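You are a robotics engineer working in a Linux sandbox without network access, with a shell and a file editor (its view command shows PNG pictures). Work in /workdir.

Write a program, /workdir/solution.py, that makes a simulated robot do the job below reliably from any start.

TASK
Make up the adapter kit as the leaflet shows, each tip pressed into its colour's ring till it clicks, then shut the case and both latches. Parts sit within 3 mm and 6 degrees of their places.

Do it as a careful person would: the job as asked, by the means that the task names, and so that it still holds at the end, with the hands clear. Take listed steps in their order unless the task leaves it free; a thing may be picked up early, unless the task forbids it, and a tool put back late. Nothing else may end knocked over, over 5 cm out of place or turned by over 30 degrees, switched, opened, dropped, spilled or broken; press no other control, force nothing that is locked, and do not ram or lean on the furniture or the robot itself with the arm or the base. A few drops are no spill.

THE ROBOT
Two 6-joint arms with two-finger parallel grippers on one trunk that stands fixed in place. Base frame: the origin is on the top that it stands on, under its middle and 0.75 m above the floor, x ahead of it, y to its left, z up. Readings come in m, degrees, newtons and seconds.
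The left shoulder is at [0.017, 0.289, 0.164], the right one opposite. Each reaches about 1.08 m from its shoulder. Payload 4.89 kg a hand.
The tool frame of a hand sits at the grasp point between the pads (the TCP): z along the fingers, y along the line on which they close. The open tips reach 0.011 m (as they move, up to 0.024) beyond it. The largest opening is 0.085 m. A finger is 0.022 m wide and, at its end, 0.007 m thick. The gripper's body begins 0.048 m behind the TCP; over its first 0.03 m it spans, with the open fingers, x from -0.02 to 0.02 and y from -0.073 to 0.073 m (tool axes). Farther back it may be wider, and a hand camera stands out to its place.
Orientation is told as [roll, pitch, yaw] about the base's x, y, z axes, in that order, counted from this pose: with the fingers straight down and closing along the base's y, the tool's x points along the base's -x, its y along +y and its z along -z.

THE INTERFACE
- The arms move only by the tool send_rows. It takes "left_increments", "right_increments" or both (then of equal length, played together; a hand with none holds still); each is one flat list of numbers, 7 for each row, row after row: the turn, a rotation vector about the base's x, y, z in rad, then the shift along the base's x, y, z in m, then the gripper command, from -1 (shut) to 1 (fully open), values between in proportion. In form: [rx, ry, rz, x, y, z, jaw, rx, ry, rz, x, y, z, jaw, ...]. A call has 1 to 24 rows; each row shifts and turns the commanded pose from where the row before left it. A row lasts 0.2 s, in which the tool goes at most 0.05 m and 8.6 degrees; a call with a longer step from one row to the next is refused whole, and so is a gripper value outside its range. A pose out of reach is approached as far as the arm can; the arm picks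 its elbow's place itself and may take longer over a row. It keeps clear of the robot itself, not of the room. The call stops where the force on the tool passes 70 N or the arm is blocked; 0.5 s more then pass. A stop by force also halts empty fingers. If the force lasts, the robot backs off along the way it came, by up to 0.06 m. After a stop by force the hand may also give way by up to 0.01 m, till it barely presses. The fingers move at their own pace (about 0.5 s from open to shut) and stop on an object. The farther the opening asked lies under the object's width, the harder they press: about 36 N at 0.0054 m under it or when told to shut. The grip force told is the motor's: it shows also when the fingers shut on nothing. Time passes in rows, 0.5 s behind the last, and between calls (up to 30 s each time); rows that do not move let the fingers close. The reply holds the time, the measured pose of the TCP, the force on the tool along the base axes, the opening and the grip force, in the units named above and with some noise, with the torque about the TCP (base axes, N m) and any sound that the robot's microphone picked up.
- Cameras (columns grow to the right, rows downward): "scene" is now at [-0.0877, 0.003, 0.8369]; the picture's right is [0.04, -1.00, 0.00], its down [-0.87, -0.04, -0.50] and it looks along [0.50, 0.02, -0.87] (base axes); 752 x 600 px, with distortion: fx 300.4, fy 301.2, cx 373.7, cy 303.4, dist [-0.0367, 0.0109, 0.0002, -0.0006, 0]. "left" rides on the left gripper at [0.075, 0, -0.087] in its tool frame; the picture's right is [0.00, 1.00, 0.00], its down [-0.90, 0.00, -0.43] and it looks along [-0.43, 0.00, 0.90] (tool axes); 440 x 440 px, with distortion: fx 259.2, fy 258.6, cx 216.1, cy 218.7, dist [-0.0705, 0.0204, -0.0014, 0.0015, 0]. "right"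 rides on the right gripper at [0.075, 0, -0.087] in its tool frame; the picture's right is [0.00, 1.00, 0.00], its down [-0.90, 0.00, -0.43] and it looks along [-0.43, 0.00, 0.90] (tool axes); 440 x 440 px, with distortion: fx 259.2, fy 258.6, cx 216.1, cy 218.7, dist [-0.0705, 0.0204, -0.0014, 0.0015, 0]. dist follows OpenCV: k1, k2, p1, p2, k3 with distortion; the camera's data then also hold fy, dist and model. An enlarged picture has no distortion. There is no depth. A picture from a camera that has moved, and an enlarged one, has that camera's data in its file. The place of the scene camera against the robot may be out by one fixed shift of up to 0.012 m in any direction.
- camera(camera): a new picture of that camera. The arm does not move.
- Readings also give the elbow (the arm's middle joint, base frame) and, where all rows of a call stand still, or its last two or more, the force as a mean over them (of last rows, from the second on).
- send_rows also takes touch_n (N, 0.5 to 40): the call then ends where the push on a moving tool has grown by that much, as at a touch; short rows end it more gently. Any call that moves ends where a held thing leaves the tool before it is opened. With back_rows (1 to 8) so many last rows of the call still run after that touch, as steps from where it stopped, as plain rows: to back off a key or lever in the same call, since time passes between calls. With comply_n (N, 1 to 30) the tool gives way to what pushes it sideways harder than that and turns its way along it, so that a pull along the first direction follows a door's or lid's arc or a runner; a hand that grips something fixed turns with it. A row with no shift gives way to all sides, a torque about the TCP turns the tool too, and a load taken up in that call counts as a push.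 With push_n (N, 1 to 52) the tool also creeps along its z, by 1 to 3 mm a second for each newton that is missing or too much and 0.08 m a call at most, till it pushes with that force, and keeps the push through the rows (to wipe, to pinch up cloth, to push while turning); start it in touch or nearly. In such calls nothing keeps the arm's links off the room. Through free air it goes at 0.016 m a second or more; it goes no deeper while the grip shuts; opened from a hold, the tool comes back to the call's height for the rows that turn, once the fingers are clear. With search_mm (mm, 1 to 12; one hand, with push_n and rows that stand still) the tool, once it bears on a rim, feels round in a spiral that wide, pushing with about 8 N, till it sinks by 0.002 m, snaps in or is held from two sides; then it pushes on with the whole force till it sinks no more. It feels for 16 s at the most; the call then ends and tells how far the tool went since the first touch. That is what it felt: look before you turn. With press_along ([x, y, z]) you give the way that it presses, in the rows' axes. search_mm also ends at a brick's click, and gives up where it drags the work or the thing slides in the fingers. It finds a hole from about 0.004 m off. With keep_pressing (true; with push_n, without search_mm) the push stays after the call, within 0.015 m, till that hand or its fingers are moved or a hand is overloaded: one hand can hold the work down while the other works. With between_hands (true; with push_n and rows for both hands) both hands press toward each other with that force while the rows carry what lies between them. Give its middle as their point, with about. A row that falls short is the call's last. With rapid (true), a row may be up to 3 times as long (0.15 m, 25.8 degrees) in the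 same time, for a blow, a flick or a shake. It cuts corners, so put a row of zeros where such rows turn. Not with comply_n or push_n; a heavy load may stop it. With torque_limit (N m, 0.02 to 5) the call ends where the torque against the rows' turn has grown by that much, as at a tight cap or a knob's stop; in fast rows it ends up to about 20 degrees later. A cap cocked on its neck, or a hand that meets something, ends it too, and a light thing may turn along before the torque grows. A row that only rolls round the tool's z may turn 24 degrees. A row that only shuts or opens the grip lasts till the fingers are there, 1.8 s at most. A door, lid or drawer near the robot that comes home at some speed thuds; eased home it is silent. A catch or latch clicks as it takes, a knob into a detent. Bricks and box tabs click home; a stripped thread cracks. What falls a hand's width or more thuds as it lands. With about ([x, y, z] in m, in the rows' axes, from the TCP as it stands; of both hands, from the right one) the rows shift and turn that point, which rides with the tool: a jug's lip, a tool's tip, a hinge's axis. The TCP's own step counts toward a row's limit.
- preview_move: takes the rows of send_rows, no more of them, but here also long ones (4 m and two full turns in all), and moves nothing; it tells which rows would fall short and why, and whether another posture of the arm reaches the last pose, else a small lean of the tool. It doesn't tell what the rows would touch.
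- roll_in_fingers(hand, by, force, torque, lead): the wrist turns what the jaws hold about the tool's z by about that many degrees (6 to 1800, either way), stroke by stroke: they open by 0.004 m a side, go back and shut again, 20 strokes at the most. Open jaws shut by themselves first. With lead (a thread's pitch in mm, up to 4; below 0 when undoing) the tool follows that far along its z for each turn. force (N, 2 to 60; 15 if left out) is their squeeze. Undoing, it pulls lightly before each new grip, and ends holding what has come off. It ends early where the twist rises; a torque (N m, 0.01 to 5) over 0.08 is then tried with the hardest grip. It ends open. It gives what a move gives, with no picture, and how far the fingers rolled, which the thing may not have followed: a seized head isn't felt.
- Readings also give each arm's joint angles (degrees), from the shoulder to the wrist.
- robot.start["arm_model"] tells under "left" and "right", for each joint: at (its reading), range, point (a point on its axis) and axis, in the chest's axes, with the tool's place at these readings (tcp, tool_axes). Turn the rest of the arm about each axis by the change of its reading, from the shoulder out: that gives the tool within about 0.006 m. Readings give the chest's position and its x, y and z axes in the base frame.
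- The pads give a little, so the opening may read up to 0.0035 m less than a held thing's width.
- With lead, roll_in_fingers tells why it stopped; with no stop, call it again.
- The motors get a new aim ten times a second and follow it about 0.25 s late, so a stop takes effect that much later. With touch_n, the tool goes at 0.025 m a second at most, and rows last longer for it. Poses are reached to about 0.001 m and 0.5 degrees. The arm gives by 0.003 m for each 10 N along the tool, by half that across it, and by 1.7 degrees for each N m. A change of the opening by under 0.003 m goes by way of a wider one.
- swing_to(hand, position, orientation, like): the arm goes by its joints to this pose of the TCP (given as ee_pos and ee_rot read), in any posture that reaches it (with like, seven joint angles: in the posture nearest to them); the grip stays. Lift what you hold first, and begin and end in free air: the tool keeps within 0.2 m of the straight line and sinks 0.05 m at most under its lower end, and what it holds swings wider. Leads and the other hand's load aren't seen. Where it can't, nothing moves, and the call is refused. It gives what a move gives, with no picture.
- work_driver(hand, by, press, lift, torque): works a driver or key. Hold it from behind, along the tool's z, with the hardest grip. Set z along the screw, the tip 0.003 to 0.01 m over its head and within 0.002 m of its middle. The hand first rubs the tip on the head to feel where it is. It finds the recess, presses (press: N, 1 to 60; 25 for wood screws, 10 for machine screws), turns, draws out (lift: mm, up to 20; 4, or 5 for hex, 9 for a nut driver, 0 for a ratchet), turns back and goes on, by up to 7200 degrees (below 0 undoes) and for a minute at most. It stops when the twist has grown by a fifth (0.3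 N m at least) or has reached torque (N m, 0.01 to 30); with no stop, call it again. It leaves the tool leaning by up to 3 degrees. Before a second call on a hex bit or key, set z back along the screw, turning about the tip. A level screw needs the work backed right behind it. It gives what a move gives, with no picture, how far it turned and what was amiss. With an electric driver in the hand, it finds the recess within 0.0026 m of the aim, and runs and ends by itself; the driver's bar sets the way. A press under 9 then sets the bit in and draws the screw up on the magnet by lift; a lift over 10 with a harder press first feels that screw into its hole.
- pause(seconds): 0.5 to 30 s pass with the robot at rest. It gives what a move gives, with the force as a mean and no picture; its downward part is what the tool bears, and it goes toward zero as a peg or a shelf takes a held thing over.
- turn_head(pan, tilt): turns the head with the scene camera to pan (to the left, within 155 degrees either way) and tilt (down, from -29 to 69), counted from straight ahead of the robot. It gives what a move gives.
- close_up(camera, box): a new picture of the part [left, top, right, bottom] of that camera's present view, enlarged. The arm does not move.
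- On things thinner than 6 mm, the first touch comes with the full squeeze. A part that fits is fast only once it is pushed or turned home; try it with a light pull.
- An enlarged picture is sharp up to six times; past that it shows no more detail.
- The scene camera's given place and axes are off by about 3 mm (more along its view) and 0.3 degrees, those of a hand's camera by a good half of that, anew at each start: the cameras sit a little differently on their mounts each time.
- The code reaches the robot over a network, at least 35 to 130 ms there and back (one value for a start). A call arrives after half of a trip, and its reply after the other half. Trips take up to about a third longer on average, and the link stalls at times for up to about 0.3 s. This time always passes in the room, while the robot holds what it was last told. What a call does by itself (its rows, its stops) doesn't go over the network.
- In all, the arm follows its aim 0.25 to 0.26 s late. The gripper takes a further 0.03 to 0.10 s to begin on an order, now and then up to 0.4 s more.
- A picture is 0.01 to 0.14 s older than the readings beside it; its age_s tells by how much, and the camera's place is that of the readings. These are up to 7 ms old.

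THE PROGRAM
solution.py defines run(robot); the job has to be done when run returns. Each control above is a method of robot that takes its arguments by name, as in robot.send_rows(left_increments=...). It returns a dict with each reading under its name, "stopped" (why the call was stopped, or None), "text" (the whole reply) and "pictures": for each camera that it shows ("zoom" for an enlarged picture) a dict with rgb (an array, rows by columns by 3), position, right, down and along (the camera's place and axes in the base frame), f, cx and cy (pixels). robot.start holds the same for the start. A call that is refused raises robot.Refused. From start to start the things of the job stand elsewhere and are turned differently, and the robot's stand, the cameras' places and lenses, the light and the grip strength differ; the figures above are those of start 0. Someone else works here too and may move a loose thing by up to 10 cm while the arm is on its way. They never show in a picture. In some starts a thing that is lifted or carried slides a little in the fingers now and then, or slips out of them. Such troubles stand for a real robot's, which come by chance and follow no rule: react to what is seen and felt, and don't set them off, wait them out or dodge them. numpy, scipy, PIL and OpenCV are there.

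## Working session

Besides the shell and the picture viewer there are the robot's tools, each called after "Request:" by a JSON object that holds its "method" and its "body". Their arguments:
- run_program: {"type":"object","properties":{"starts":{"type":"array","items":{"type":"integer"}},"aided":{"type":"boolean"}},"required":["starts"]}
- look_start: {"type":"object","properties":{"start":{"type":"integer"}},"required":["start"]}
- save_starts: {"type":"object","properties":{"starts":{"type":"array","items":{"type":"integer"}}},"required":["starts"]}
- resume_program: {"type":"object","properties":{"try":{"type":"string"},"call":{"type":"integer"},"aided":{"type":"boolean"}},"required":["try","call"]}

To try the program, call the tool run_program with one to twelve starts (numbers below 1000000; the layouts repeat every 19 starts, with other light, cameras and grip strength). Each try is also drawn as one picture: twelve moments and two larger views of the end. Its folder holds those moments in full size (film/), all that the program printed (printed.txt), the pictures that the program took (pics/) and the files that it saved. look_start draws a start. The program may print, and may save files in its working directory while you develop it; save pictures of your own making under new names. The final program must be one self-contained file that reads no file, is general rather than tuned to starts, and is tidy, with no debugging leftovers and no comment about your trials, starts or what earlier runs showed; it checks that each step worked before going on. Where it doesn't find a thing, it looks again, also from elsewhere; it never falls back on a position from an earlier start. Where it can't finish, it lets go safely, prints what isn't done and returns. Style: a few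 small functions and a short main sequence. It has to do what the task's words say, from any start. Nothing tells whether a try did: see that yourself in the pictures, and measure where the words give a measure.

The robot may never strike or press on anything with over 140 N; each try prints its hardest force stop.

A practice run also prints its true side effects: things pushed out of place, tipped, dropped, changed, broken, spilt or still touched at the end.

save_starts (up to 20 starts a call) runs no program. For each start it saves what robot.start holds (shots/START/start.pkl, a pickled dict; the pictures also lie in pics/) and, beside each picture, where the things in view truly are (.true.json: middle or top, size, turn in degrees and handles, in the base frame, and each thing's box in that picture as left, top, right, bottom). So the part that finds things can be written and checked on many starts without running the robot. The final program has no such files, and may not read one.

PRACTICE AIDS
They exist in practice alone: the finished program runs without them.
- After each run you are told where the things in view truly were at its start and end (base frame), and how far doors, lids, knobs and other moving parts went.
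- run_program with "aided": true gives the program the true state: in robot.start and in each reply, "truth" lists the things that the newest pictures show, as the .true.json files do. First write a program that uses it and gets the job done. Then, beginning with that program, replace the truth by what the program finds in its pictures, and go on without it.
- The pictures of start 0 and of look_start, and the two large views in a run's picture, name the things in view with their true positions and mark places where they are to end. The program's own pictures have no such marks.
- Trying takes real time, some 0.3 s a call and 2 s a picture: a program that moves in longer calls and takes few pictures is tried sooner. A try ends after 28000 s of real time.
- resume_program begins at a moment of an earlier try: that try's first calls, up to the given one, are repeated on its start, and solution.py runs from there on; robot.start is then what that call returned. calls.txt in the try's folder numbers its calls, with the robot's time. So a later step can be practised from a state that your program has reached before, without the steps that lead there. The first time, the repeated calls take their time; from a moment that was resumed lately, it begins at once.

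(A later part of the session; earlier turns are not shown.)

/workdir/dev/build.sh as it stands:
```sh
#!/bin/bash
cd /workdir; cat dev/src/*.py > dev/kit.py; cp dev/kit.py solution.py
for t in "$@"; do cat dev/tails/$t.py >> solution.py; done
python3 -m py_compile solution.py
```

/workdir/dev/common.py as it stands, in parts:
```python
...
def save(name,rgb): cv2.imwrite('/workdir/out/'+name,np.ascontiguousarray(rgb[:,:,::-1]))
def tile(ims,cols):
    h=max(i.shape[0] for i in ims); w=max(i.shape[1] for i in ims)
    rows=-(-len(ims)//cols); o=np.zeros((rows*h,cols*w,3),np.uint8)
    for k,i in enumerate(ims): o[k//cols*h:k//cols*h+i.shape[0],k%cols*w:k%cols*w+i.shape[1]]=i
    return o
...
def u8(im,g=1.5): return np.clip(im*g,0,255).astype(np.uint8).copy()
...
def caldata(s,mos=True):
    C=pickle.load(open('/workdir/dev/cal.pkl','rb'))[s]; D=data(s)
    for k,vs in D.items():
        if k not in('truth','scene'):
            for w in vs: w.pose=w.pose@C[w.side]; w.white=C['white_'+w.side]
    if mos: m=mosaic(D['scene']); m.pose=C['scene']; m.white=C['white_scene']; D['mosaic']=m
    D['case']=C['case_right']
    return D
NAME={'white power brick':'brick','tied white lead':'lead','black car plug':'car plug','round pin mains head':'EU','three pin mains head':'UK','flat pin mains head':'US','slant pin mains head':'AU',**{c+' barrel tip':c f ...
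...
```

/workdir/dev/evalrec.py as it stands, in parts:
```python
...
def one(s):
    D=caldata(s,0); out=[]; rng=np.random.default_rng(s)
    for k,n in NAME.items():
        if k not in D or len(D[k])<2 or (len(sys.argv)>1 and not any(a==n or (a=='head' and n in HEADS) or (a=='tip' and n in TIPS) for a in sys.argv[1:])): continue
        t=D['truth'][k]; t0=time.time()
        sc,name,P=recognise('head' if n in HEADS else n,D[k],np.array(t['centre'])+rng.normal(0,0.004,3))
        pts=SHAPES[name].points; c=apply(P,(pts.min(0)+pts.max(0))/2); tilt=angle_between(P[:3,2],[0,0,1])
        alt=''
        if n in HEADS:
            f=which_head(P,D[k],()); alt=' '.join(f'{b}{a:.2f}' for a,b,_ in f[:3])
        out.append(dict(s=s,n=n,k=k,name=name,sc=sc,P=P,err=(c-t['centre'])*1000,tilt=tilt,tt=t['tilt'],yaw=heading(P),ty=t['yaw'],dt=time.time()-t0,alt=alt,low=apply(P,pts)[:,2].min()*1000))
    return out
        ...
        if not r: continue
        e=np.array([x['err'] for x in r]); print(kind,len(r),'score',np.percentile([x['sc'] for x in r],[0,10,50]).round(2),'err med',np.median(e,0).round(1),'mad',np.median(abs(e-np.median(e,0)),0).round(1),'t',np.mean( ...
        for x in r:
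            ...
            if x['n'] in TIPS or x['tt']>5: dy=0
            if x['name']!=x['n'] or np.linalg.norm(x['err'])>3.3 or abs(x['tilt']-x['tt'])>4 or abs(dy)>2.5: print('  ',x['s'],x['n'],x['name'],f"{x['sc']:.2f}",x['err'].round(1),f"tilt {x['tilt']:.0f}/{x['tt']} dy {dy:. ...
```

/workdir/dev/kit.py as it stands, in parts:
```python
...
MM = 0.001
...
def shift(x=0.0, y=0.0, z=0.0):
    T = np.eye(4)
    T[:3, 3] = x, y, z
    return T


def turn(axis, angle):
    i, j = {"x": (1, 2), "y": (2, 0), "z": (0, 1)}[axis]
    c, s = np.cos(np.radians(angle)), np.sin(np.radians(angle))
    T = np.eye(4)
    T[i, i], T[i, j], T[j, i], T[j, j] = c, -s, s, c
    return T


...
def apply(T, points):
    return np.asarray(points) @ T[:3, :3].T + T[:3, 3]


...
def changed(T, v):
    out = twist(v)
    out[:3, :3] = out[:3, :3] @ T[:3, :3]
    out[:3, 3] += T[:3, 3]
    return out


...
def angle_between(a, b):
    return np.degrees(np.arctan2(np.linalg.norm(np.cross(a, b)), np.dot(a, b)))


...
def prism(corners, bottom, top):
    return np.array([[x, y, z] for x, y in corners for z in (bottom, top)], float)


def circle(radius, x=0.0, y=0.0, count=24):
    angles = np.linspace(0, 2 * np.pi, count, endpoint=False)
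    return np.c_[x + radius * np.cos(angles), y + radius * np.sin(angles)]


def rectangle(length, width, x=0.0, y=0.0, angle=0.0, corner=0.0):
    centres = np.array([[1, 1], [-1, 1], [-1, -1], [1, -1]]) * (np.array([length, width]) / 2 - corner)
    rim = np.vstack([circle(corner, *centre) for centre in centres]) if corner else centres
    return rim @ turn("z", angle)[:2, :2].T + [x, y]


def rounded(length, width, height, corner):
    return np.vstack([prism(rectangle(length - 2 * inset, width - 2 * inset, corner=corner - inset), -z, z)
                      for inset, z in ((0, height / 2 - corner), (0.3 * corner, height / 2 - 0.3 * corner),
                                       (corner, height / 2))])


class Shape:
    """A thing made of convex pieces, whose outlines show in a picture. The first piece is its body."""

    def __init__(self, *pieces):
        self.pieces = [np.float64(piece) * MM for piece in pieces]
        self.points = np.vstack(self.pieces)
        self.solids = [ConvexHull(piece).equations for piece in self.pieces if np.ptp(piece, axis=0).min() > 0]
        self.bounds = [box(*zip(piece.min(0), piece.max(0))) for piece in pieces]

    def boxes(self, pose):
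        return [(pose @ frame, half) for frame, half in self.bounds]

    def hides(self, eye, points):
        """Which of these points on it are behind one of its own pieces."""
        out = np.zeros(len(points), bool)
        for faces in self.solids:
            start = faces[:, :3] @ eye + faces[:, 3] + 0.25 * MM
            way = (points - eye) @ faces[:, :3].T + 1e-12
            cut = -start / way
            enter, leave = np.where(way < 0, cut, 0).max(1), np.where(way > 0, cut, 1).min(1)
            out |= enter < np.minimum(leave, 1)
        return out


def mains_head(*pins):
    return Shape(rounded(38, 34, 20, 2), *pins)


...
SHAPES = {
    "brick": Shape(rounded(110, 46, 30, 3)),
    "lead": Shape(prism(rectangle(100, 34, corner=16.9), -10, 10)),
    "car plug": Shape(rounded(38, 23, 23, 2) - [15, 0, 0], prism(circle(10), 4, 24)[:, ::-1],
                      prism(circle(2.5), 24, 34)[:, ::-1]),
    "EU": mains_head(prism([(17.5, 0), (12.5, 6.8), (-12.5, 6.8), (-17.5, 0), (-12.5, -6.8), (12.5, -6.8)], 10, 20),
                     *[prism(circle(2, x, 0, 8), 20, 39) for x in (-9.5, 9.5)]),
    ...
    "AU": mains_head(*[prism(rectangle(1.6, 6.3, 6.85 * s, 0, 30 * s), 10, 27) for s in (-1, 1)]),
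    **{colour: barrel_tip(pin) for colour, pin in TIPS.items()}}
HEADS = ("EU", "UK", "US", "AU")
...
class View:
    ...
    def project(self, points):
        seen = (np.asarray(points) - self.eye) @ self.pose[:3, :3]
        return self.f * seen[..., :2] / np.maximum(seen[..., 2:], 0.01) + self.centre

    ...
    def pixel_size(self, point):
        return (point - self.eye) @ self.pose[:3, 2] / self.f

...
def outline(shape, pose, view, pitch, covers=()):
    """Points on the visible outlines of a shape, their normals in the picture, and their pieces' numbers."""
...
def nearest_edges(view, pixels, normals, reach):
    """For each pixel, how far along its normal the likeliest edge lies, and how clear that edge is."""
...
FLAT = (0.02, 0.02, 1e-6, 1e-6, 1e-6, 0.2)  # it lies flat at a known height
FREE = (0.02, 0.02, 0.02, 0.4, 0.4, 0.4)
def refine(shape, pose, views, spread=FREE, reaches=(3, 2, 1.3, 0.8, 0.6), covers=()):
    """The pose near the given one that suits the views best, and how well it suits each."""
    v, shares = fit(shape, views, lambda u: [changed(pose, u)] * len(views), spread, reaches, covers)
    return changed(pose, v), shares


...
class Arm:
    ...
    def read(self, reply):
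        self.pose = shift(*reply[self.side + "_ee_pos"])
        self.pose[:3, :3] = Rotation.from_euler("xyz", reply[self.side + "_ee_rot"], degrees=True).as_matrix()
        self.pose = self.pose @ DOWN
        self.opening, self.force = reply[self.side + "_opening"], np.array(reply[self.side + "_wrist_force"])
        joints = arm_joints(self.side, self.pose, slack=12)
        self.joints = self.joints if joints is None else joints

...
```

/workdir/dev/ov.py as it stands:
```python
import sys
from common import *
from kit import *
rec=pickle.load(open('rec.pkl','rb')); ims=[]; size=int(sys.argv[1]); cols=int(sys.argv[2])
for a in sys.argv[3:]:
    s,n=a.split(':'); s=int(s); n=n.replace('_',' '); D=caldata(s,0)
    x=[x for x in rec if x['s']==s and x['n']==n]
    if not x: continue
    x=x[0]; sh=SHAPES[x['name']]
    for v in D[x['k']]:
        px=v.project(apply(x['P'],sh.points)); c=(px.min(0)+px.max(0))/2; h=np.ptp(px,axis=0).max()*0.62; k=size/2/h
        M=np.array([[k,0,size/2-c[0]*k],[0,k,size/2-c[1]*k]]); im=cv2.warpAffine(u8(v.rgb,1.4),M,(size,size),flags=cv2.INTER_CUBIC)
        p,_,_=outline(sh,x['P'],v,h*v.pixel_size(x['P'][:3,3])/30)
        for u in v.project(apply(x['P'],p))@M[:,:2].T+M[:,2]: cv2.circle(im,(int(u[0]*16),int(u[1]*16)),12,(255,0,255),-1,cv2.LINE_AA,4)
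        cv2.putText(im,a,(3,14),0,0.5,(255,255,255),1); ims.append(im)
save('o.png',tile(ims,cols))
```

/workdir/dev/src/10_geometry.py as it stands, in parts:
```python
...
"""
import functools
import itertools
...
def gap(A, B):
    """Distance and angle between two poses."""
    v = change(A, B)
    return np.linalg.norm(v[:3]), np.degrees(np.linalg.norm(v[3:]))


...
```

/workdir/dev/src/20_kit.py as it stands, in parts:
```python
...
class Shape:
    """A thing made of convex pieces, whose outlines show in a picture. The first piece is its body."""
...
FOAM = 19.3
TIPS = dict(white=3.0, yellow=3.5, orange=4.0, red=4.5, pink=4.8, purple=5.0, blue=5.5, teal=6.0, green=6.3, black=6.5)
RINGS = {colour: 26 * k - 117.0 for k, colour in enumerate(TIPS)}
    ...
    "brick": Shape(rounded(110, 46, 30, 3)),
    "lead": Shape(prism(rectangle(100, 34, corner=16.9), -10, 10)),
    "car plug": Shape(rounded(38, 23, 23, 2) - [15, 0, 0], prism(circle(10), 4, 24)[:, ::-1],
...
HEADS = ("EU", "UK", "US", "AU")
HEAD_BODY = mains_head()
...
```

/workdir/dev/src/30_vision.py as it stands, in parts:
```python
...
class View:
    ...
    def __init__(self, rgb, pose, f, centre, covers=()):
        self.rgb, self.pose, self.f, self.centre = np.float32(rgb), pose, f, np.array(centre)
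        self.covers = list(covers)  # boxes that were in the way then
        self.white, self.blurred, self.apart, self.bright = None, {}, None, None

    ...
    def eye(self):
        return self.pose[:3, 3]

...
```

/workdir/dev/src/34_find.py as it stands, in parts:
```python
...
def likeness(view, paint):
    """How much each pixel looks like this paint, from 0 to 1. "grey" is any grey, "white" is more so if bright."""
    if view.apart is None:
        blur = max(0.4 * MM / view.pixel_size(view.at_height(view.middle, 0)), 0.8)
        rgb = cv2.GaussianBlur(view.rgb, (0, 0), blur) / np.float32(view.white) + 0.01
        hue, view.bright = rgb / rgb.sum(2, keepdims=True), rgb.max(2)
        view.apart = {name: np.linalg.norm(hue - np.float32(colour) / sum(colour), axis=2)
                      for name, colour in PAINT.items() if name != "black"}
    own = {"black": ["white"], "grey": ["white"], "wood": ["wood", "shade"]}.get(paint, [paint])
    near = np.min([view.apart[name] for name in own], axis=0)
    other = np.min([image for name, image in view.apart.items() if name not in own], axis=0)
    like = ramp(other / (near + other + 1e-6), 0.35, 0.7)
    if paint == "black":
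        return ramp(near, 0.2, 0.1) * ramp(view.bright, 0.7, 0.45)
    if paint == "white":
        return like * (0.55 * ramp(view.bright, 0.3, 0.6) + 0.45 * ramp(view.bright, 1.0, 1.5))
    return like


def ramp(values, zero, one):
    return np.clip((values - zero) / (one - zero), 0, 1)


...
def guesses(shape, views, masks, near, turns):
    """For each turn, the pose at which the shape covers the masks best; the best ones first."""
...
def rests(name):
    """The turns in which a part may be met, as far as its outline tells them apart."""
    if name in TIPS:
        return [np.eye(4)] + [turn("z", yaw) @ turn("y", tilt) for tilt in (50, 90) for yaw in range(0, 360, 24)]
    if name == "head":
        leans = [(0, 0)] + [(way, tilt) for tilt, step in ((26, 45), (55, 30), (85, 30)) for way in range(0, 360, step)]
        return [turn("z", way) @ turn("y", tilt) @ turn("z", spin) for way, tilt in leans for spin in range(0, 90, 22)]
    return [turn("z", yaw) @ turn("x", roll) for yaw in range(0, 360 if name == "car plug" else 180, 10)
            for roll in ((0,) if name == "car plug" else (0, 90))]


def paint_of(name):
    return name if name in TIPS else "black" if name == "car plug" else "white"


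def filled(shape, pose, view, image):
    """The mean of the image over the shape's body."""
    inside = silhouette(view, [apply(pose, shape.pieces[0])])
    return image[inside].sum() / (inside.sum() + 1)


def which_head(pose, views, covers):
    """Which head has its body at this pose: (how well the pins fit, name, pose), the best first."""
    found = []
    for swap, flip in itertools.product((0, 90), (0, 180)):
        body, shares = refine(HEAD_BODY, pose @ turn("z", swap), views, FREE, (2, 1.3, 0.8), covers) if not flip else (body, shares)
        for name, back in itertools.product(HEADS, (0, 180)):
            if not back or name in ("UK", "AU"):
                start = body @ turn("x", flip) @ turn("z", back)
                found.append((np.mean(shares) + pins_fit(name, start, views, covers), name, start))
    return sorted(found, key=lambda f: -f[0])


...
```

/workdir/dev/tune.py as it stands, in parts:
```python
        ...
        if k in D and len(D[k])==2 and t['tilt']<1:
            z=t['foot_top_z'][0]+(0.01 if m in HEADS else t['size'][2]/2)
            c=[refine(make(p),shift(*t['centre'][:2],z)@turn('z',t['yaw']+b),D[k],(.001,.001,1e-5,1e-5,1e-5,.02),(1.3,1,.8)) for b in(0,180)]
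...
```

```bash
cd /workdir/dev; python3 - <<'E'
p='/workdir/dev/src/20_kit.py'; s=open(p).read()
a=s.index('def rounded'); b=s.index('class Shape')
s=s[:a]+'''def rounded(length, width, height, corner):
    layers = [(corner * (1 - np.cos(a)), height / 2 - corner * (1 - np.sin(a))) for a in np.radians([0, 30, 60, 89])]
    return np.vstack([prism(rectangle(length - 2 * inset, width - 2 * inset, corner=corner - inset), -z, z)
                      for inset, z in layers])


'''+s[b:]
s=s.replace("np.vstack([circle(corner, *centre) for centre in centres]) if corner else centres","np.vstack([circle(corner, *centre)[6 * k:6 * k + 7] for k, centre in enumerate(centres)]) if corner else centres")
s=s.replace("rounded(38, 34, 20, 2)","rounded(38, 34, 20.4, 2.8)").replace("rounded(110, 46, 30, 3)","rounded(110, 46, 30.3, 4)")
a=s.index('    "EU": mains_head'); b=s.index('    **{colour: barrel')
s=s[:a]+'''    "EU": mains_head(prism([(17.1, 0), (12.2, 6.7), (-12.2, 6.7), (-17.1, 0), (-12.2, -6.7), (12.2, -6.7)], 10, 20),
                     *[prism(circle(2, x, 0, 8), 20, 38.2) for x in (-9.5, 9.5)]),
    "UK": mains_head(prism(rectangle(3.8, 7.8, 0, 10.6), 10, 31.8),
                     *[prism(rectangle(6.2, 3.8, x, -11.5), 10, 27.7) for x in (-11, 11)]),
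    "US": mains_head(*[prism(rectangle(1.3, 6.2, x, 0), 10, 25.9) for x in (-6.4, 6.4)]),
    "AU": mains_head(*[prism(rectangle(1.4, 6.2, 6.9 * s, 0, 30 * s), 10, 26.7) for s in (-1, 1)]),
'''+s[b:]
open(p,'w').write(s)
E
./build.sh; cat > ovt.py <<'E'
import sys
from common import *
from kit import *
ims=[]; size=int(sys.argv[1]); cols=int(sys.argv[2])
for a in sys.argv[3:]:
    s,n=a.split(':'); s=int(s); n=n.replace('_',' '); D=caldata(s,0); k=[k for k in NAME if NAME[k]==n][0]; t=D['truth'][k]; sh=SHAPES[n]
    P=shift(*t['centre'][:2],t['foot_top_z'][0]+t['size'][2]/2)@turn('z',t['yaw'])
    for v in D.get(k,[]):
        px=v.project(apply(P,sh.points)); c=(px.min(0)+px.max(0))/2; h=np.ptp(px,axis=0).max()*0.56; f=size/2/h
        M=np.array([[f,0,size/2-c[0]*f],[0,f,size/2-c[1]*f]]); im=cv2.warpAffine(np.uint8(255*np.clip(v.rgb/200,0,1)**0.7),M,(size,size),flags=cv2.INTER_CUBIC)
        p,_,_=outline(sh,P,v,h*v.pixel_size(P[:3,3])/25)
        for u in v.project(apply(P,p))@M[:,:2].T+M[:,2]: cv2.circle(im,(int(u[0]*16),int(u[1]*16)),12,(255,0,255),-1,cv2.LINE_AA,4)
        ims.append(im)
save('o.png',tile(ims,cols))
E
rm ../out/o.png; python3 ovt.py 480 4 1:lead 4:lead 1:car_plug 2:car_plug
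```

```text
(no output)
```

View /workdir/out/o.png

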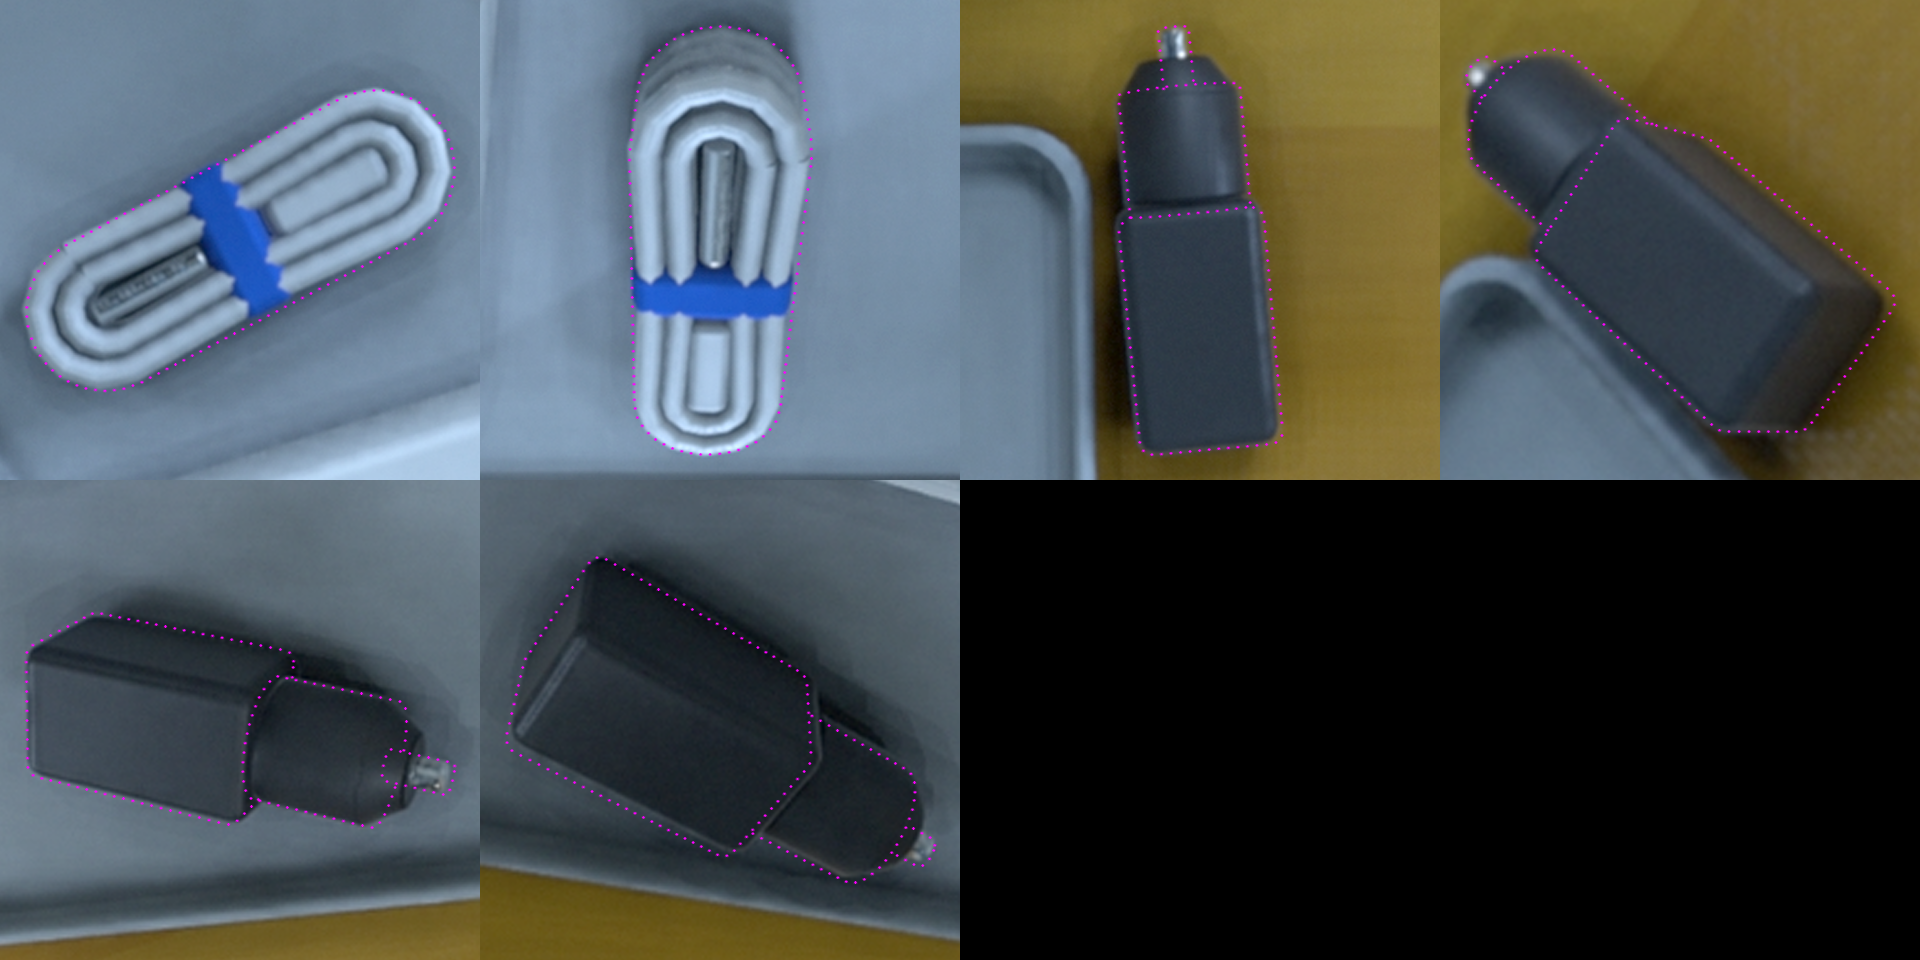

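```bash
cd /workdir/dev; cat sheet.py; for r in 002 003 004; do ls ../runs/${r}_*/pics/*.png | wc -l; done; python3 - <<'E'
from common import *
ims=[]
for r in (2,3):
  for f in sorted(glob.glob(f'/workdir/runs/{r:03d}_*/pics/*.png'))[:24]:
    im=cv2.resize(cv2.imread(f)[:,:,::-1],(160,140)); im=u8(im,1.3); cv2.putText(im,f'{r}:'+os.path.basename(f)[:3],(2,12),0,.5,(255,0,0),1); ims.append(im)
save('o.png',tile(ims,10))
E
```

```text
import sys
from common import *
# usage: sheet.py run cols gain idx...
run=glob.glob(f'/workdir/runs/{int(sys.argv[1]):03d}_*')[0]; cols=int(sys.argv[2]); gain=float(sys.argv[3])
ims=[]
idx=[]
for a in sys.argv[4:]:
    if '-' in a: u,v=a.split('-'); idx+=range(int(u),int(v)+1)
    else: idx.append(int(a))
for i in idx:
    for f in sorted(glob.glob(f'{run}/pics/{i:03d}_*.png')):
        im=np.clip(cv2.imread(f)[:,:,::-1]*gain,0,255).astype(np.uint8).copy()
        cv2.putText(im,str(i),(3,16),0,0.55,(255,0,255),2); ims.append(im)
save('sheet.png',tile(ims,cols))
3
12
8
```

View /workdir/out/o.png

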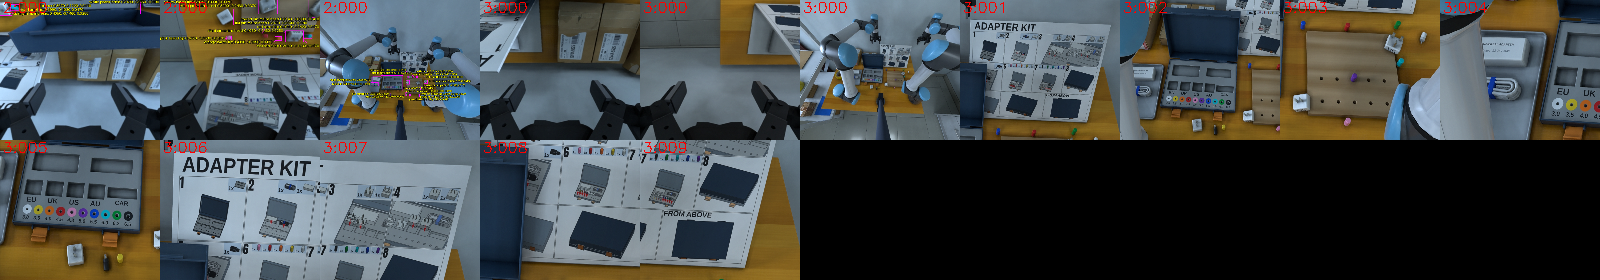

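```bash
cd /workdir/dev; for r in 005 006 007; do ls ../runs/${r}_*/pics/*.png | wc -l; done; python3 - <<'E'
from common import *
ims=[]
for r in (4,5,6):
  for f in sorted(glob.glob(f'/workdir/runs/{r:03d}_*/pics/*.png'))[3:19]:
    im=cv2.resize(cv2.imread(f)[:,:,::-1],(130,120)); im=u8(im,1.3); cv2.putText(im,f'{r}:'+os.path.basename(f)[:3],(2,12),0,.5,(255,0,0),1); ims.append(im)
save('o.png',tile(ims,12))
E
```

```text
1
10
25
```

View /workdir/out/o.png

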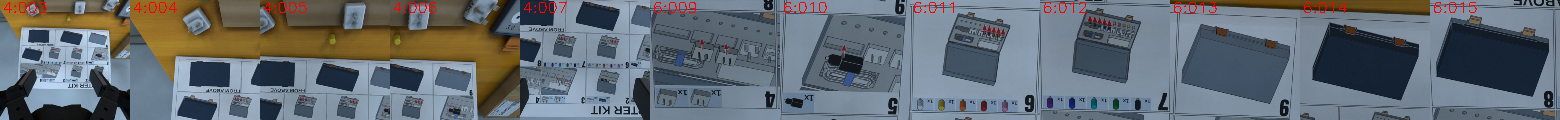

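```bash
cd /workdir/dev; python3 - <<'E'
from common import *
ims=[]
for f in sorted(glob.glob(f'/workdir/runs/006_*/pics/*.png'))[:5]:
    im=cv2.resize(cv2.imread(f)[::-1,::-1,::-1],(520,520)); im=u8(im,1.6); cv2.putText(im,os.path.basename(f)[:3],(2,12),0,.5,(255,0,0),1); ims.append(im)
save('o.png',tile(ims[1:],4))
E
```

```text
(no output)
```

View /workdir/out/o.png

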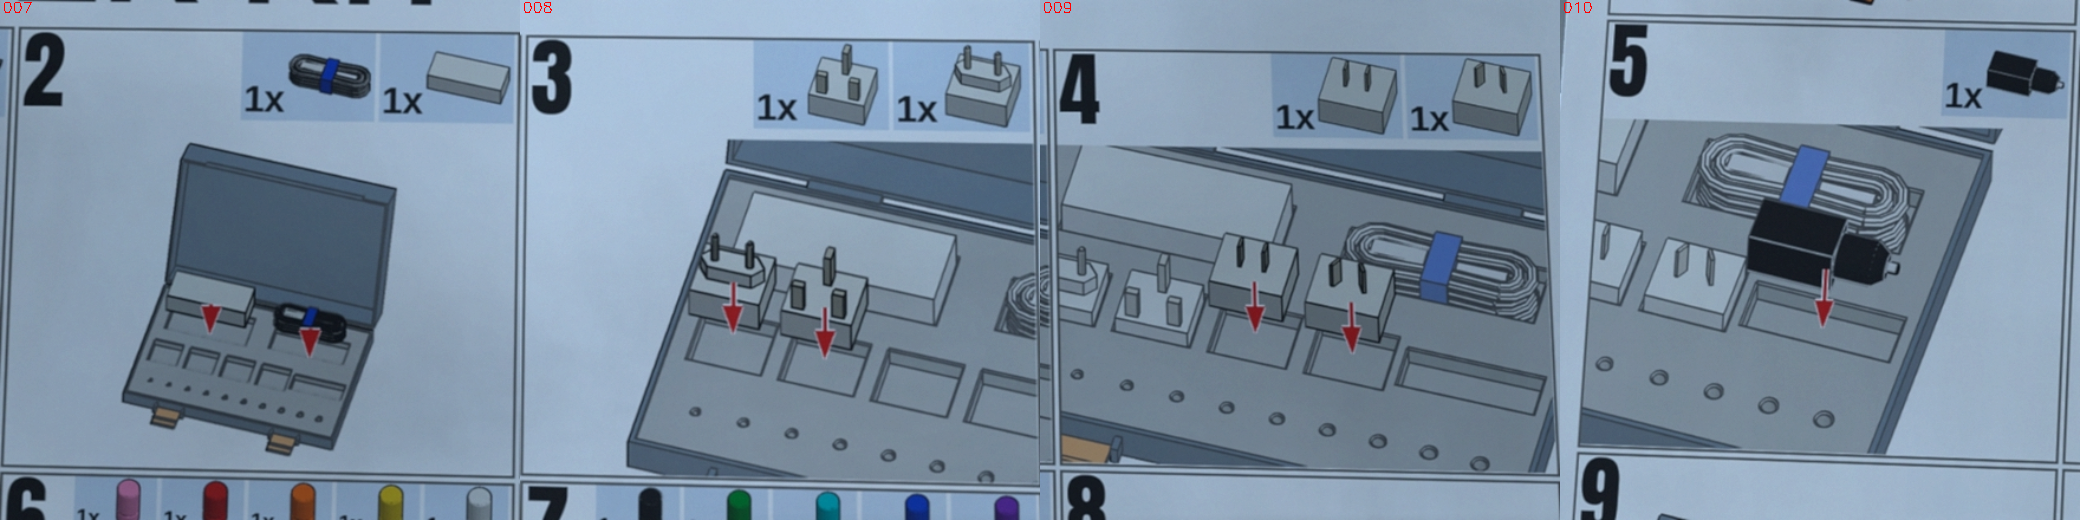

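```bash
cd /workdir/dev; python3 - <<'E'
p='/workdir/dev/src/20_kit.py'; s=open(p).read()
a=s.index('    "lead": Shape'); b=s.index('    "EU": mains_head')
s=s[:a]+'''    "lead": Shape(np.vstack([prism(rectangle(99.5 - 2 * inset, 33.3 - 2 * inset, corner=16.6 - inset), -z, z)
                             for inset, z in ((0, 9), (0.9, 11.1), (3, 12))]), prism(rectangle(9.5, 33), -11, 11.8)),
    "car plug": Shape(rounded(38.4, 22.7, 23, 2.3) - [14.9, 0, 0],
                      np.vstack([prism(circle(10), 4, 23.5), prism(circle(6), 29, 29)])[:, ::-1],
                      prism(circle(2.3), 29, 33.7)[:, ::-1]),
'''+s[b:]
s=s.replace('''    return Shape(rounded(38, 34, 20.4, 2.8), *pins)''','''    return Shape(rounded(38, 34, 20.4, 2.8), *pins)''')
open(p,'w').write(s)
p='/workdir/dev/src/34_find.py'; s=open(p).read()
a=s.index('def which_head')
s=s[:a]+'''def rate(name, pose, views, covers):
    """How well the views bear out that this part is at this pose, from 0 to 1."""
    shape, hits = SHAPES[name], np.zeros((2, 2))
    for view in views:
        points, normals, owners = outline(shape, pose, view, 0.5 * MM, covers)
        if len(points):
            size = view.pixel_size(pose[:3, 3])
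            offsets, clear = nearest_edges(view, view.project(apply(pose, points)), normals, max(0.7 * MM / size, 2))
            found = clear * np.exp(-(offsets * size / (0.45 * MM)) ** 2)
            hits += [[found[part].sum(), part.sum()] for part in (owners == 0, owners > 0)]
    edges = hits[:, 0] / (hits[:, 1] + 30)
    colour = np.mean([filled(shape, pose, view, likeness(view, paint_of(name))) for view in views])
    sunk = ramp(apply(pose, shape.points)[:, 2].min(), -4 * MM, -1.5 * MM)
    return (edges.mean() if name in HEADS else edges[0]) * min(colour / 0.35, 1) * sunk


def levelled(name, pose, views, covers):
    """The pose made exact where the part plainly lies flat."""
    axis = np.abs(pose[2, :3]).argmax()
    up = np.sign(pose[2, axis]) * pose[:3, axis]
    if name in TIPS and axis != 2:
        up = np.array([0, 0, 1]) - pose[2, 2] * pose[:3, 2]
    if angle_between(up, [0, 0, 1]) > 4:
        return pose
    pose = changed(pose, np.r_[0, 0, 0, np.cross(up, [0, 0, 1]) / np.linalg.norm(up)])
    foot = apply(pose, SHAPES[name].points)[:, 2].min()
    rise = min((level * MM - foot for level in LEVELS), key=abs)
    spread = FLAT if abs(rise) < 1.5 * MM else FREE[:3] + FLAT[3:]
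    return refine(SHAPES[name], shift(z=rise * (spread is FLAT)) @ pose, views, spread, (1, 0.7, 0.6), covers)[0]


def recognise(name, views, near, covers=()):
    """The part near this pose, from two or more views: (how well it fits, its name, its pose).

    Any head may turn out to be another one.
    """
    shape, masks = HEAD_BODY if name in HEADS else SHAPES[name], [likeness(view, paint_of(name)) for view in views]

    def attempt(name, start, reaches=(3, 2, 1.3, 0.8)):
        pose, _ = refine(SHAPES[name], start, views, FREE, reaches, covers)
        return rate(name, pose, views, covers), name, pose

    def best(found, count):
        return sorted(found, key=lambda f: -f[0])[:count]

    starts = [near] + [pose for _, pose in guesses(shape, views, masks, near[:3, 3], rests(name))[:8]]
    if name in HEADS:
        bodies = [refine(shape, start, views, FREE, (4, 3, 2, 1.3), covers) for start in starts]
        bodies = best([(np.mean(shares), pose) for pose, shares in bodies], 3)
        turns = [turn("x", flip) @ turn("z", spin) for flip in (0, 180) for spin in (0, 90, 180, 270)]
        found = [attempt(head, body @ T) for _, body in bodies for T in turns for head in HEADS
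                 if (head in ("UK", "AU") or T[:2, 0].sum() > 0) and apply(body @ T, SHAPES[head].points)[:, 2].min() > -6 * MM]
    else:
        ends = [np.eye(4)] + [turn("y", 180)] * (name in TIPS)
        found = [attempt(name, start @ T, (4, 3, 2, 1.3, 0.8)) for start in starts for T in ends]
    chance = np.random.default_rng(0)
    for _ in range(3):
        found = best(found, 4)
        found += [attempt(name, changed(pose, chance.normal(size=6) * np.repeat([0.001, 0.07], 3)), (2, 1.3, 0.8, 0.6))
                  for _, name, pose in found for _ in range(2)]
    score, name, pose = best(found, 1)[0] if found else (0, name, near)
    return score, name, levelled(name, pose, views, covers)
'''
s=s.replace('''    if name == "head":
        leans''','''    if name in HEADS:
        leans''')
s=s.replace('''    if view.apart is None:
        blur''','''    if paint not in view.likes:
        view.likes[paint] = compare(view, paint)
    return view.likes[paint]


def compare(view, paint):
    if view.apart is None:
        blur''')
open(p,'w').write(s)
p='/workdir/dev/src/30_vision.py'; s=open(p).read()
s=s.replace("self.white, self.blurred, self.apart, self.bright = None, {}, None, None","self.white, self.apart, self.bright, self.blurred, self.likes = None, None, None, {}, {}")
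open(p,'w').write(s)
p='/workdir/dev/src/20_kit.py'; s=open(p).read()
s=s.replace("TIPS = dict(","LEVELS = (0, 4, 8, 16, 19)  # the table, the tray, the pockets, the board, the foam\nTIPS = dict(",1)
open(p,'w').write(s)
p='/workdir/dev/evalrec.py'; s=open(p).read()
s=s.replace("""recognise('head' if n in HEADS else n,D[k],np.array(t['centre'])+rng.normal(0,0.004,3))""","""recognise(n,D[k],shift(*np.array(t['centre'])+rng.normal(0,0.002 if n in('brick','lead') else 0.004,3))@turn('z',t['yaw']+rng.normal()*2 if n in('brick','lead') else 0))""")
s=s.replace("""        if n in HEADS:
            f=which_head(P,D[k],()); alt=' '.join(f'{b}{a:.2f}' for a,b,_ in f[:3])
""","")
s=s.replace(">3.3",">2").replace("'mad',np.median(abs(e-np.median(e,0)),0).round(1),","'mad',np.median(abs(e-np.median(e,0)),0).round(1).tolist(),")
open(p,'w').write(s)
E
./build.sh; time python3 evalrec.py | cut -c1-170 | head -70
```

```text
brick 17 score [0.4  0.64 0.81] err med [ 0.2 -0.1  0.1] mad [0.4, 0.2, 0.0] t 1.6
   7 brick brick 0.52 [ 0.9  1.3 -1.9] tilt 0/0 dy -0 
   13 brick brick 0.40 [ 3.3  3.8 12.2] tilt 0/0 dy 0 
lead 18 score [0.35 0.45 0.62] err med [ 0.1 -0.   0. ] mad [0.3, 0.3, 0.0] t 1.8
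   1 lead lead 0.54 [-0.  -0.6  0.6] tilt 5/0 dy -0 
   7 lead lead 0.47 [ 0.4  1.2 -3.2] tilt 6/0 dy -0 
   8 lead lead 0.35 [-2.7  3.  12.8] tilt 82/0 dy 0 
   17 lead lead 0.40 [-0.   1.  -3.3] tilt 8/0 dy 4 
car plug 17 score [0.46 0.57 0.69] err med [-0.2 -0.2 -0.5] mad [0.1, 0.6, 0.0] t 1.8
   2 car plug car plug 0.55 [ 0.3 -0.3 -1.1] tilt 5/0 dy -1 
   12 car plug car plug 0.70 [ 0.7 -0.2 -0. ] tilt 6/0 dy -2 
('EU', 'UK', 'US', 'AU') 70 score [0.   0.65 0.73] err med [-0.  -0.1 -0. ] mad [0.3, 0.2, 0.5] t 3.9
   5 UK UK 0.00 [ 0.4 -6.3  9.3] tilt 0/0 dy 148 
   8 US AU 0.48 [0.5 0.8 0.4] tilt 0/0 dy -1 
   9 EU US 0.03 [ 5.5  4.1 15.8] tilt 48/0 dy 39 
   9 UK EU 0.29 [-3.6  7.4  7.1] tilt 26/0 dy 0 
   9 US AU 0.60 [-0.3  0.1  0.4] tilt 0/0 dy 0 
   15 EU EU 0.00 [-11.8 -12.7   9.5] tilt 81/0 dy 61 
('white', 'yellow', 'orange', 'red', 'pink', 'purple', 'blue', 'teal', 'green', 'black') 112 score [0.56 0.61 0.66] err med [ 0.  -0.  -0.3] mad [0.2, 0.4, 0.3] t 1.0
   0 yellow yellow 0.68 [-0.1 -0.4  8.9] tilt 180/0 dy 0 
   0 purple purple 0.69 [-0.5 -0.2  9.5] tilt 180/0 dy 0 
   1 orange orange 0.59 [ 0.2 -0.4  7.5] tilt 180/0 dy 0 
   1 purple purple 0.62 [-9.7 -1.1 -0.1] tilt 90/90 dy 0 
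   2 orange orange 0.68 [-0.2  0.6  7.5] tilt 180/0 dy 0 
   4 white white 0.60 [-9.8 -2.9 -0.1] tilt 90/90 dy 0 
   4 yellow yellow 0.63 [-0.1  0.1  0.2] tilt 95/90 dy 0 
   5 yellow yellow 0.65 [-0.2 -0.4  7.5] tilt 180/0 dy 0 
   6 red red 0.68 [ 0.2 -0.5  7.5] tilt 180/0 dy 0 
   6 purple purple 0.63 [ 0.2  8.9 -0.1] tilt 90/90 dy 0 
   8 pink pink 0.63 [ 0.3 -0.5  7.5] tilt 180/0 dy 0 
   8 teal teal 0.62 [1.3 0.3 3.5] tilt 0/0 dy 0 
   9 orange orange 0.60 [0.3 0.4 7.5] tilt 180/0 dy 0 
   10 white white 0.69 [-2.8  9.8 -0.1] tilt 90/90 dy 0 
   10 yellow yellow 0.63 [0.1 0.3 8.7] tilt 180/0 dy 0 
   11 blue blue 0.65 [ 9.6 -2.5 -0.1] tilt 90/90 dy 0 
   14 orange orange 0.65 [0.2 0.6 7.5] tilt 180/0 dy 0 
   14 purple purple 0.62 [-0.6  0.8  7.5] tilt 180/0 dy 0 
   14 black black 0.68 [0.1 0.3 7.5] tilt 180/0 dy 0 
   15 orange orange 0.64 [0.8 0.9 9.2] tilt 176/0 dy 0 
   15 black black 0.63 [-1.8  1.5  3.9] tilt 90/90 dy 0 
   16 orange orange 0.60 [0.2 0.4 8.4] tilt 180/0 dy 0 
   16 purple purple 0.63 [ 0.1 -0.1  7.5] tilt 180/0 dy 0 
   17 yellow yellow 0.63 [-0.3  0.   7.5] tilt 180/0 dy 0 
   18 yellow yellow 0.67 [-0.3  0.6  9.3] tilt 180/0 dy 0 
   18 orange orange 0.65 [-1.7  0.4 -0.2] tilt 5/0 dy 0 
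   18 red red 0.69 [-0.2  0.7  7.5] tilt 180/0 dy 0 
real	4m3.650s
user	7m52.284s
sys	0m4.206s
```

```bash
cd /workdir/dev; sed -i 's/(edges.mean() if name in HEADS else edges\[0\])/edges[:len(shape.pieces)].mean()/' src/34_find.py; ./build.sh; rm ../out/o.png; python3 ov.py 300 6 5:UK 8:US 9:UK 9:US 13:brick 7:brick 8:lead 7:lead 17:lead
```

```text
(no output)
```

View /workdir/out/o.png

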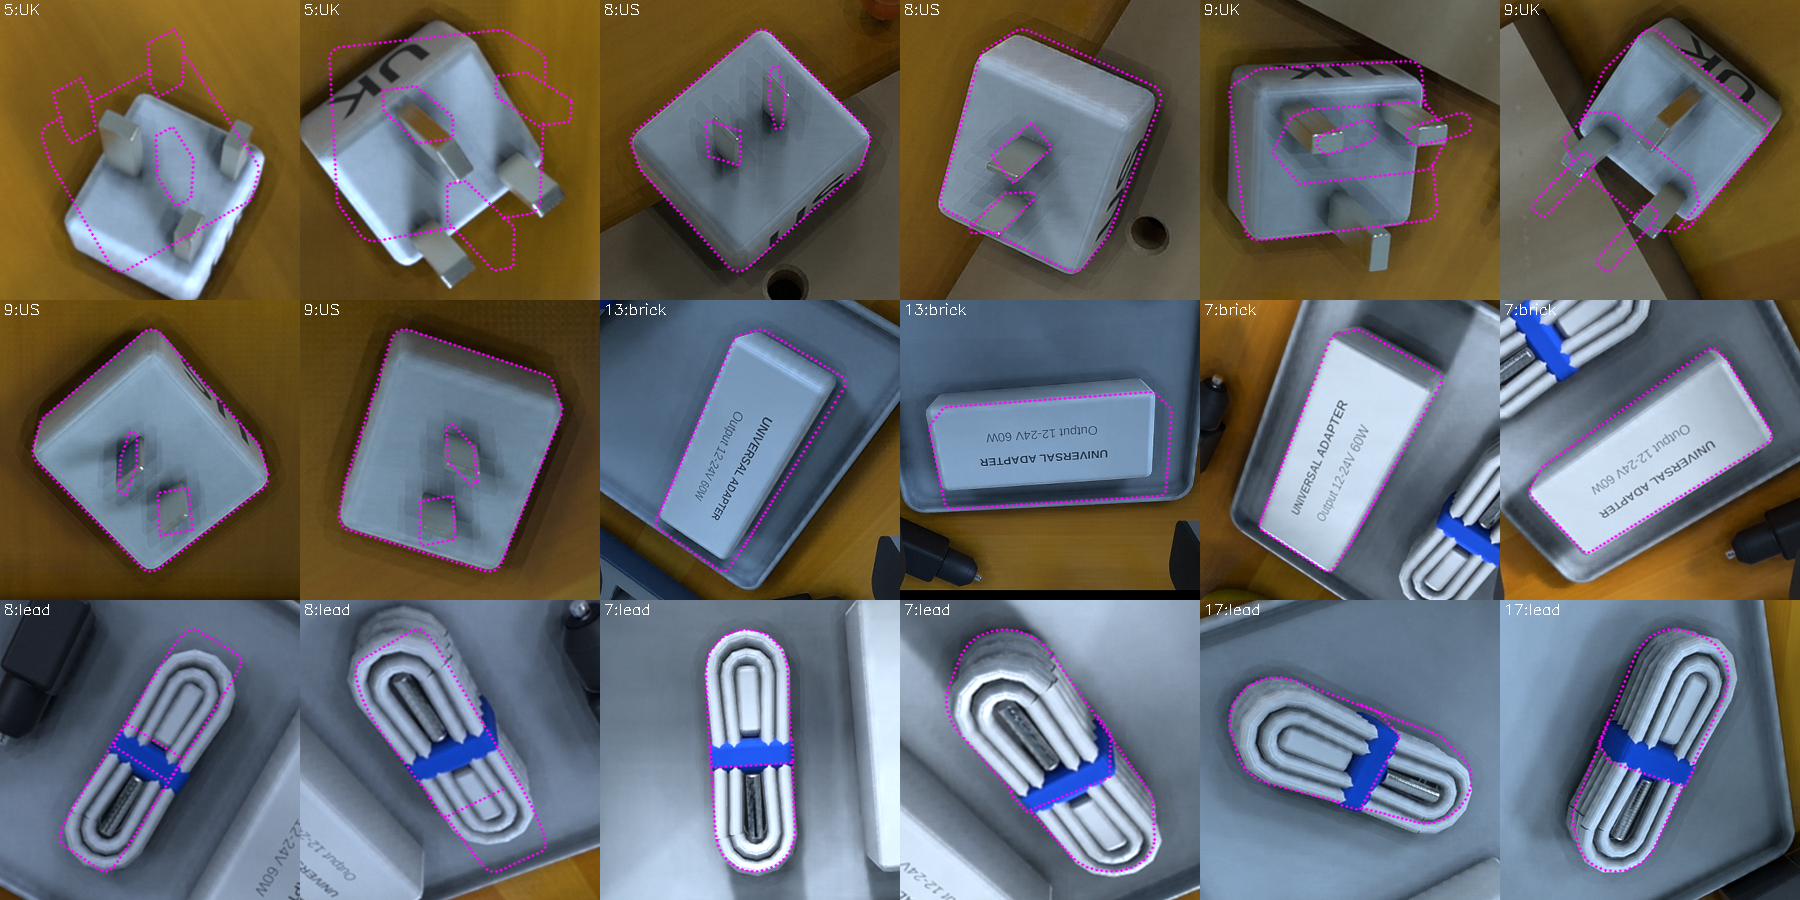

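```bash
cd /workdir/dev; python3 - <<'E'
p='/workdir/dev/src/20_kit.py'; s=open(p).read()
s=s.replace("prism(rectangle(9.5, 33), -11, 11.8))","prism(rectangle(9.5, 32.6), -10.8, 11.8))")
s=s.replace("LEVELS = (0, 4, 8, 16, 19)  # the table, the tray, the pockets, the board, the foam","LEVELS = (0, 4, 6, 8.2, 16, 19)  # the table, the tray, the board's holes, the pockets, the board, the foam")
open(p,'w').write(s)
p='/workdir/dev/src/34_find.py'; s=open(p).read()
a=s.index('def levelled')
s=s[:a]+'''def flats(shape, pose, within):
    """Poses near the given one in which the shape lies flat on something."""
    axis = np.abs(pose[2, :3]).argmax()
    up = np.sign(pose[2, axis]) * pose[:3, axis]
    if np.ptp(shape.points[:, 0]) < 15 * MM and axis != 2:  # a tip lies on any side
        up = np.array([0, 0, 1]) - pose[2, 2] * pose[:3, 2]
    axle, angle = np.cross(up, [0, 0, 1]) + 1e-12, angle_between(up, [0, 0, 1])
    pose = changed(pose, np.r_[0, 0, 0, axle / np.linalg.norm(axle) * np.radians(angle)])
    rises = np.array(LEVELS) * MM - apply(pose, shape.points)[:, 2].min()
    return [shift(z=rise) @ pose for rise in rises if abs(rise) < within * MM and angle < 3 * within]


Fit = collections.namedtuple("Fit", "score name pose spread")


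def best(fits, count):
    return sorted(fits, key=lambda f: -f.score)[:count]


def recognise(name, views, near, covers=()):
    """The best fit of the part near this pose to two or more views, and its lead over other heads."""
    shape, masks = HEAD_BODY if name in HEADS else SHAPES[name], [likeness(view, paint_of(name)) for view in views]

    def attempt(name, start, spread, reaches=(3, 2, 1.3, 0.8)):
        pose, shares = refine(SHAPES.get(name, shape), start, views, spread, reaches, covers)
        score = rate(name, pose, views, covers) if name else np.mean(shares)
        return Fit(score * (1.1 if spread is FLAT else 1), name, pose, spread)

    guessed = [pose for _, pose in guesses(shape, views, masks, near[:3, 3], rests(name))]
    starts = [(pose, FREE) for pose in [near] + guessed[:7]]
    starts += [(flat, FLAT) for pose in [near] + [p for p in guessed if abs(p[2, :3]).max() > 0.99][:3]
               for flat in flats(shape, pose, 7)]
    if name in HEADS:
        bodies = best([attempt(None, *start, (4, 3, 2, 1.3, 0.8)) for start in starts], 3)
        turns = [turn("x", flip) @ turn("z", spin) for flip in (0, 180) for spin in (0, 90, 180, 270)]
        fits = [attempt(head, body.pose @ T, body.spread) for body in bodies for T in turns for head in HEADS
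                if (head in ("UK", "AU") or T[:2, 0].sum() > 0)
                and apply(body.pose @ T, SHAPES[head].points)[:, 2].min() > -6 * MM]
    else:
        ends = [np.eye(4)] + [turn("y", 180)] * (name in TIPS)
        fits = [attempt(name, pose @ T, spread, (4, 3, 2, 1.3, 0.8)) for pose, spread in starts for T in ends]
    chance = np.random.default_rng(0)
    for _ in range(3):
        for f in best(fits, 3):
            jolt = chance.normal(size=6) * np.minimum(f.spread, np.repeat([0.001, 0.06], 3))
            fits.append(attempt(f.name, changed(f.pose, jolt), f.spread, (2, 1.3, 0.8, 0.6)))
    for f in best(fits, 1):
        fits += [attempt(f.name, flat, FLAT, (2, 1.3, 0.8, 0.6)) for flat in flats(SHAPES[f.name], f.pose, 3)]
    top, *others = best(fits + [Fit(0, name, near, FREE)] * 2, len(fits) + 2)
    rivals = [f.score for f in others if f.name != top.name or (name != "EU" != f.name != "US" and name in HEADS
                                                                and gap(f.pose, top.pose)[1] > 60)]
    return top, top.score - max(rivals, default=0)
'''
s=s.replace('''    rivals = [f.score for f in others if f.name != top.name or (name != "EU" != f.name != "US" and name in HEADS
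                                                                and gap(f.pose, top.pose)[1] > 60)]
''','''    rivals = [f.score for f in others if f.name != top.name or misfit(top.name, f.pose, top.pose)[1] > 45]
''')
s=s.replace("and its lead over other heads.","and its lead over other readings.")
open(p,'w').write(s)
p='/workdir/dev/src/20_kit.py'; s=open(p).read()
s+='''

def spins(name):
    """The turns that leave a part as it was."""
    if name == "car plug":
        return [turn("x", angle) for angle in range(0, 360, 90)]
    return [turn("z", angle) for angle in range(0, 360, 15 if name in TIPS else 360 if name in ("UK", "AU") else 180)]


def misfit(name, A, B):
    """Distance and angle between two poses of a part, as far as they can be told apart."""
    if name in TIPS:
        return gap(A, B)[0], angle_between(A[:3, 2], B[:3, 2])
    return min((gap(A @ T, B) for T in spins(name)), key=lambda g: g[1])
'''
open(p,'w').write(s)
p='/workdir/dev/src/10_geometry.py'; s=open(p).read()
s=s.replace("import functools","import collections\nimport functools")
open(p,'w').write(s)
p='/workdir/dev/evalrec.py'; s=open(p).read()
s=s.replace("sc,name,P=recognise","(sc,name,P,_),lead=recognise").replace("alt=''","alt=f'lead {lead:.2f}'")
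s=s.replace("or abs(dy)>2.5:","or abs(dy)>2.5 or float(x['alt'][5:])<0.04:")
open(p,'w').write(s)
E
./build.sh; time python3 evalrec.py | cut -c1-170 | head -70
```

```text
brick 17 score [0.55 0.71 0.86] err med [ 0.  -0.1  0.1] mad [0.3, 0.2, 0.0] t 1.5
   13 brick brick 0.65 [ 0.  -7.5  0.1] tilt 0/0 dy 0 lead 0.46
lead 18 score [0.37 0.46 0.51] err med [ 0.2  0.  -0. ] mad [0.4, 0.3, 0.0] t 1.6
   2 lead lead 0.47 [ 0.6  0.  -2.1] tilt 1/0 dy 0 lead 0.15
   17 lead lead 0.37 [ 0.2  2.3 -4. ] tilt 0/0 dy 3 lead 0.21
car plug 17 score [0.39 0.52 0.62] err med [-0.  -0.4 -0.5] mad [0.3, 0.3, 0.0] t 1.7
   3 car plug car plug 0.39 [-1.4 -2.  -4.5] tilt 0/0 dy 1 lead 0.16
   9 car plug car plug 0.48 [-0.3 -0.2 -0.9] tilt 9/0 dy -1 lead 0.17
('EU', 'UK', 'US', 'AU') 70 score [0.   0.67 0.77] err med [-0.1 -0.1 -0.2] mad [0.2, 0.3, 0.4] t 3.5
   9 EU US 0.03 [ 5.6  3.8 16.1] tilt 48/0 dy -40 lead 0.00
   9 UK AU 0.29 [ 3.2 -6.4 -4. ] tilt 90/0 dy -0 lead 0.00
   9 US AU 0.59 [-0.3  0.3 -0.2] tilt 1/0 dy 0 lead 0.01
   10 EU EU 0.41 [3.1 0.7 3.4] tilt 17/33 dy 0 lead 0.07
   15 EU EU 0.00 [-11.8 -12.7   9.6] tilt 80/0 dy 61 lead 0.00
('white', 'yellow', 'orange', 'red', 'pink', 'purple', 'blue', 'teal', 'green', 'black') 112 score [0.46 0.54 0.61] err med [-0.  -0.  -0.5] mad [0.2, 0.3, 0.0] t 1.1
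   8 teal teal 0.60 [1.3 0.3 3.5] tilt 0/0 dy 0 lead 0.20
   15 white white 0.50 [1.4 1.2 0.5] tilt 5/0 dy 0 lead 0.11
real	3m53.173s
user	7m28.654s
sys	0m3.772s
```

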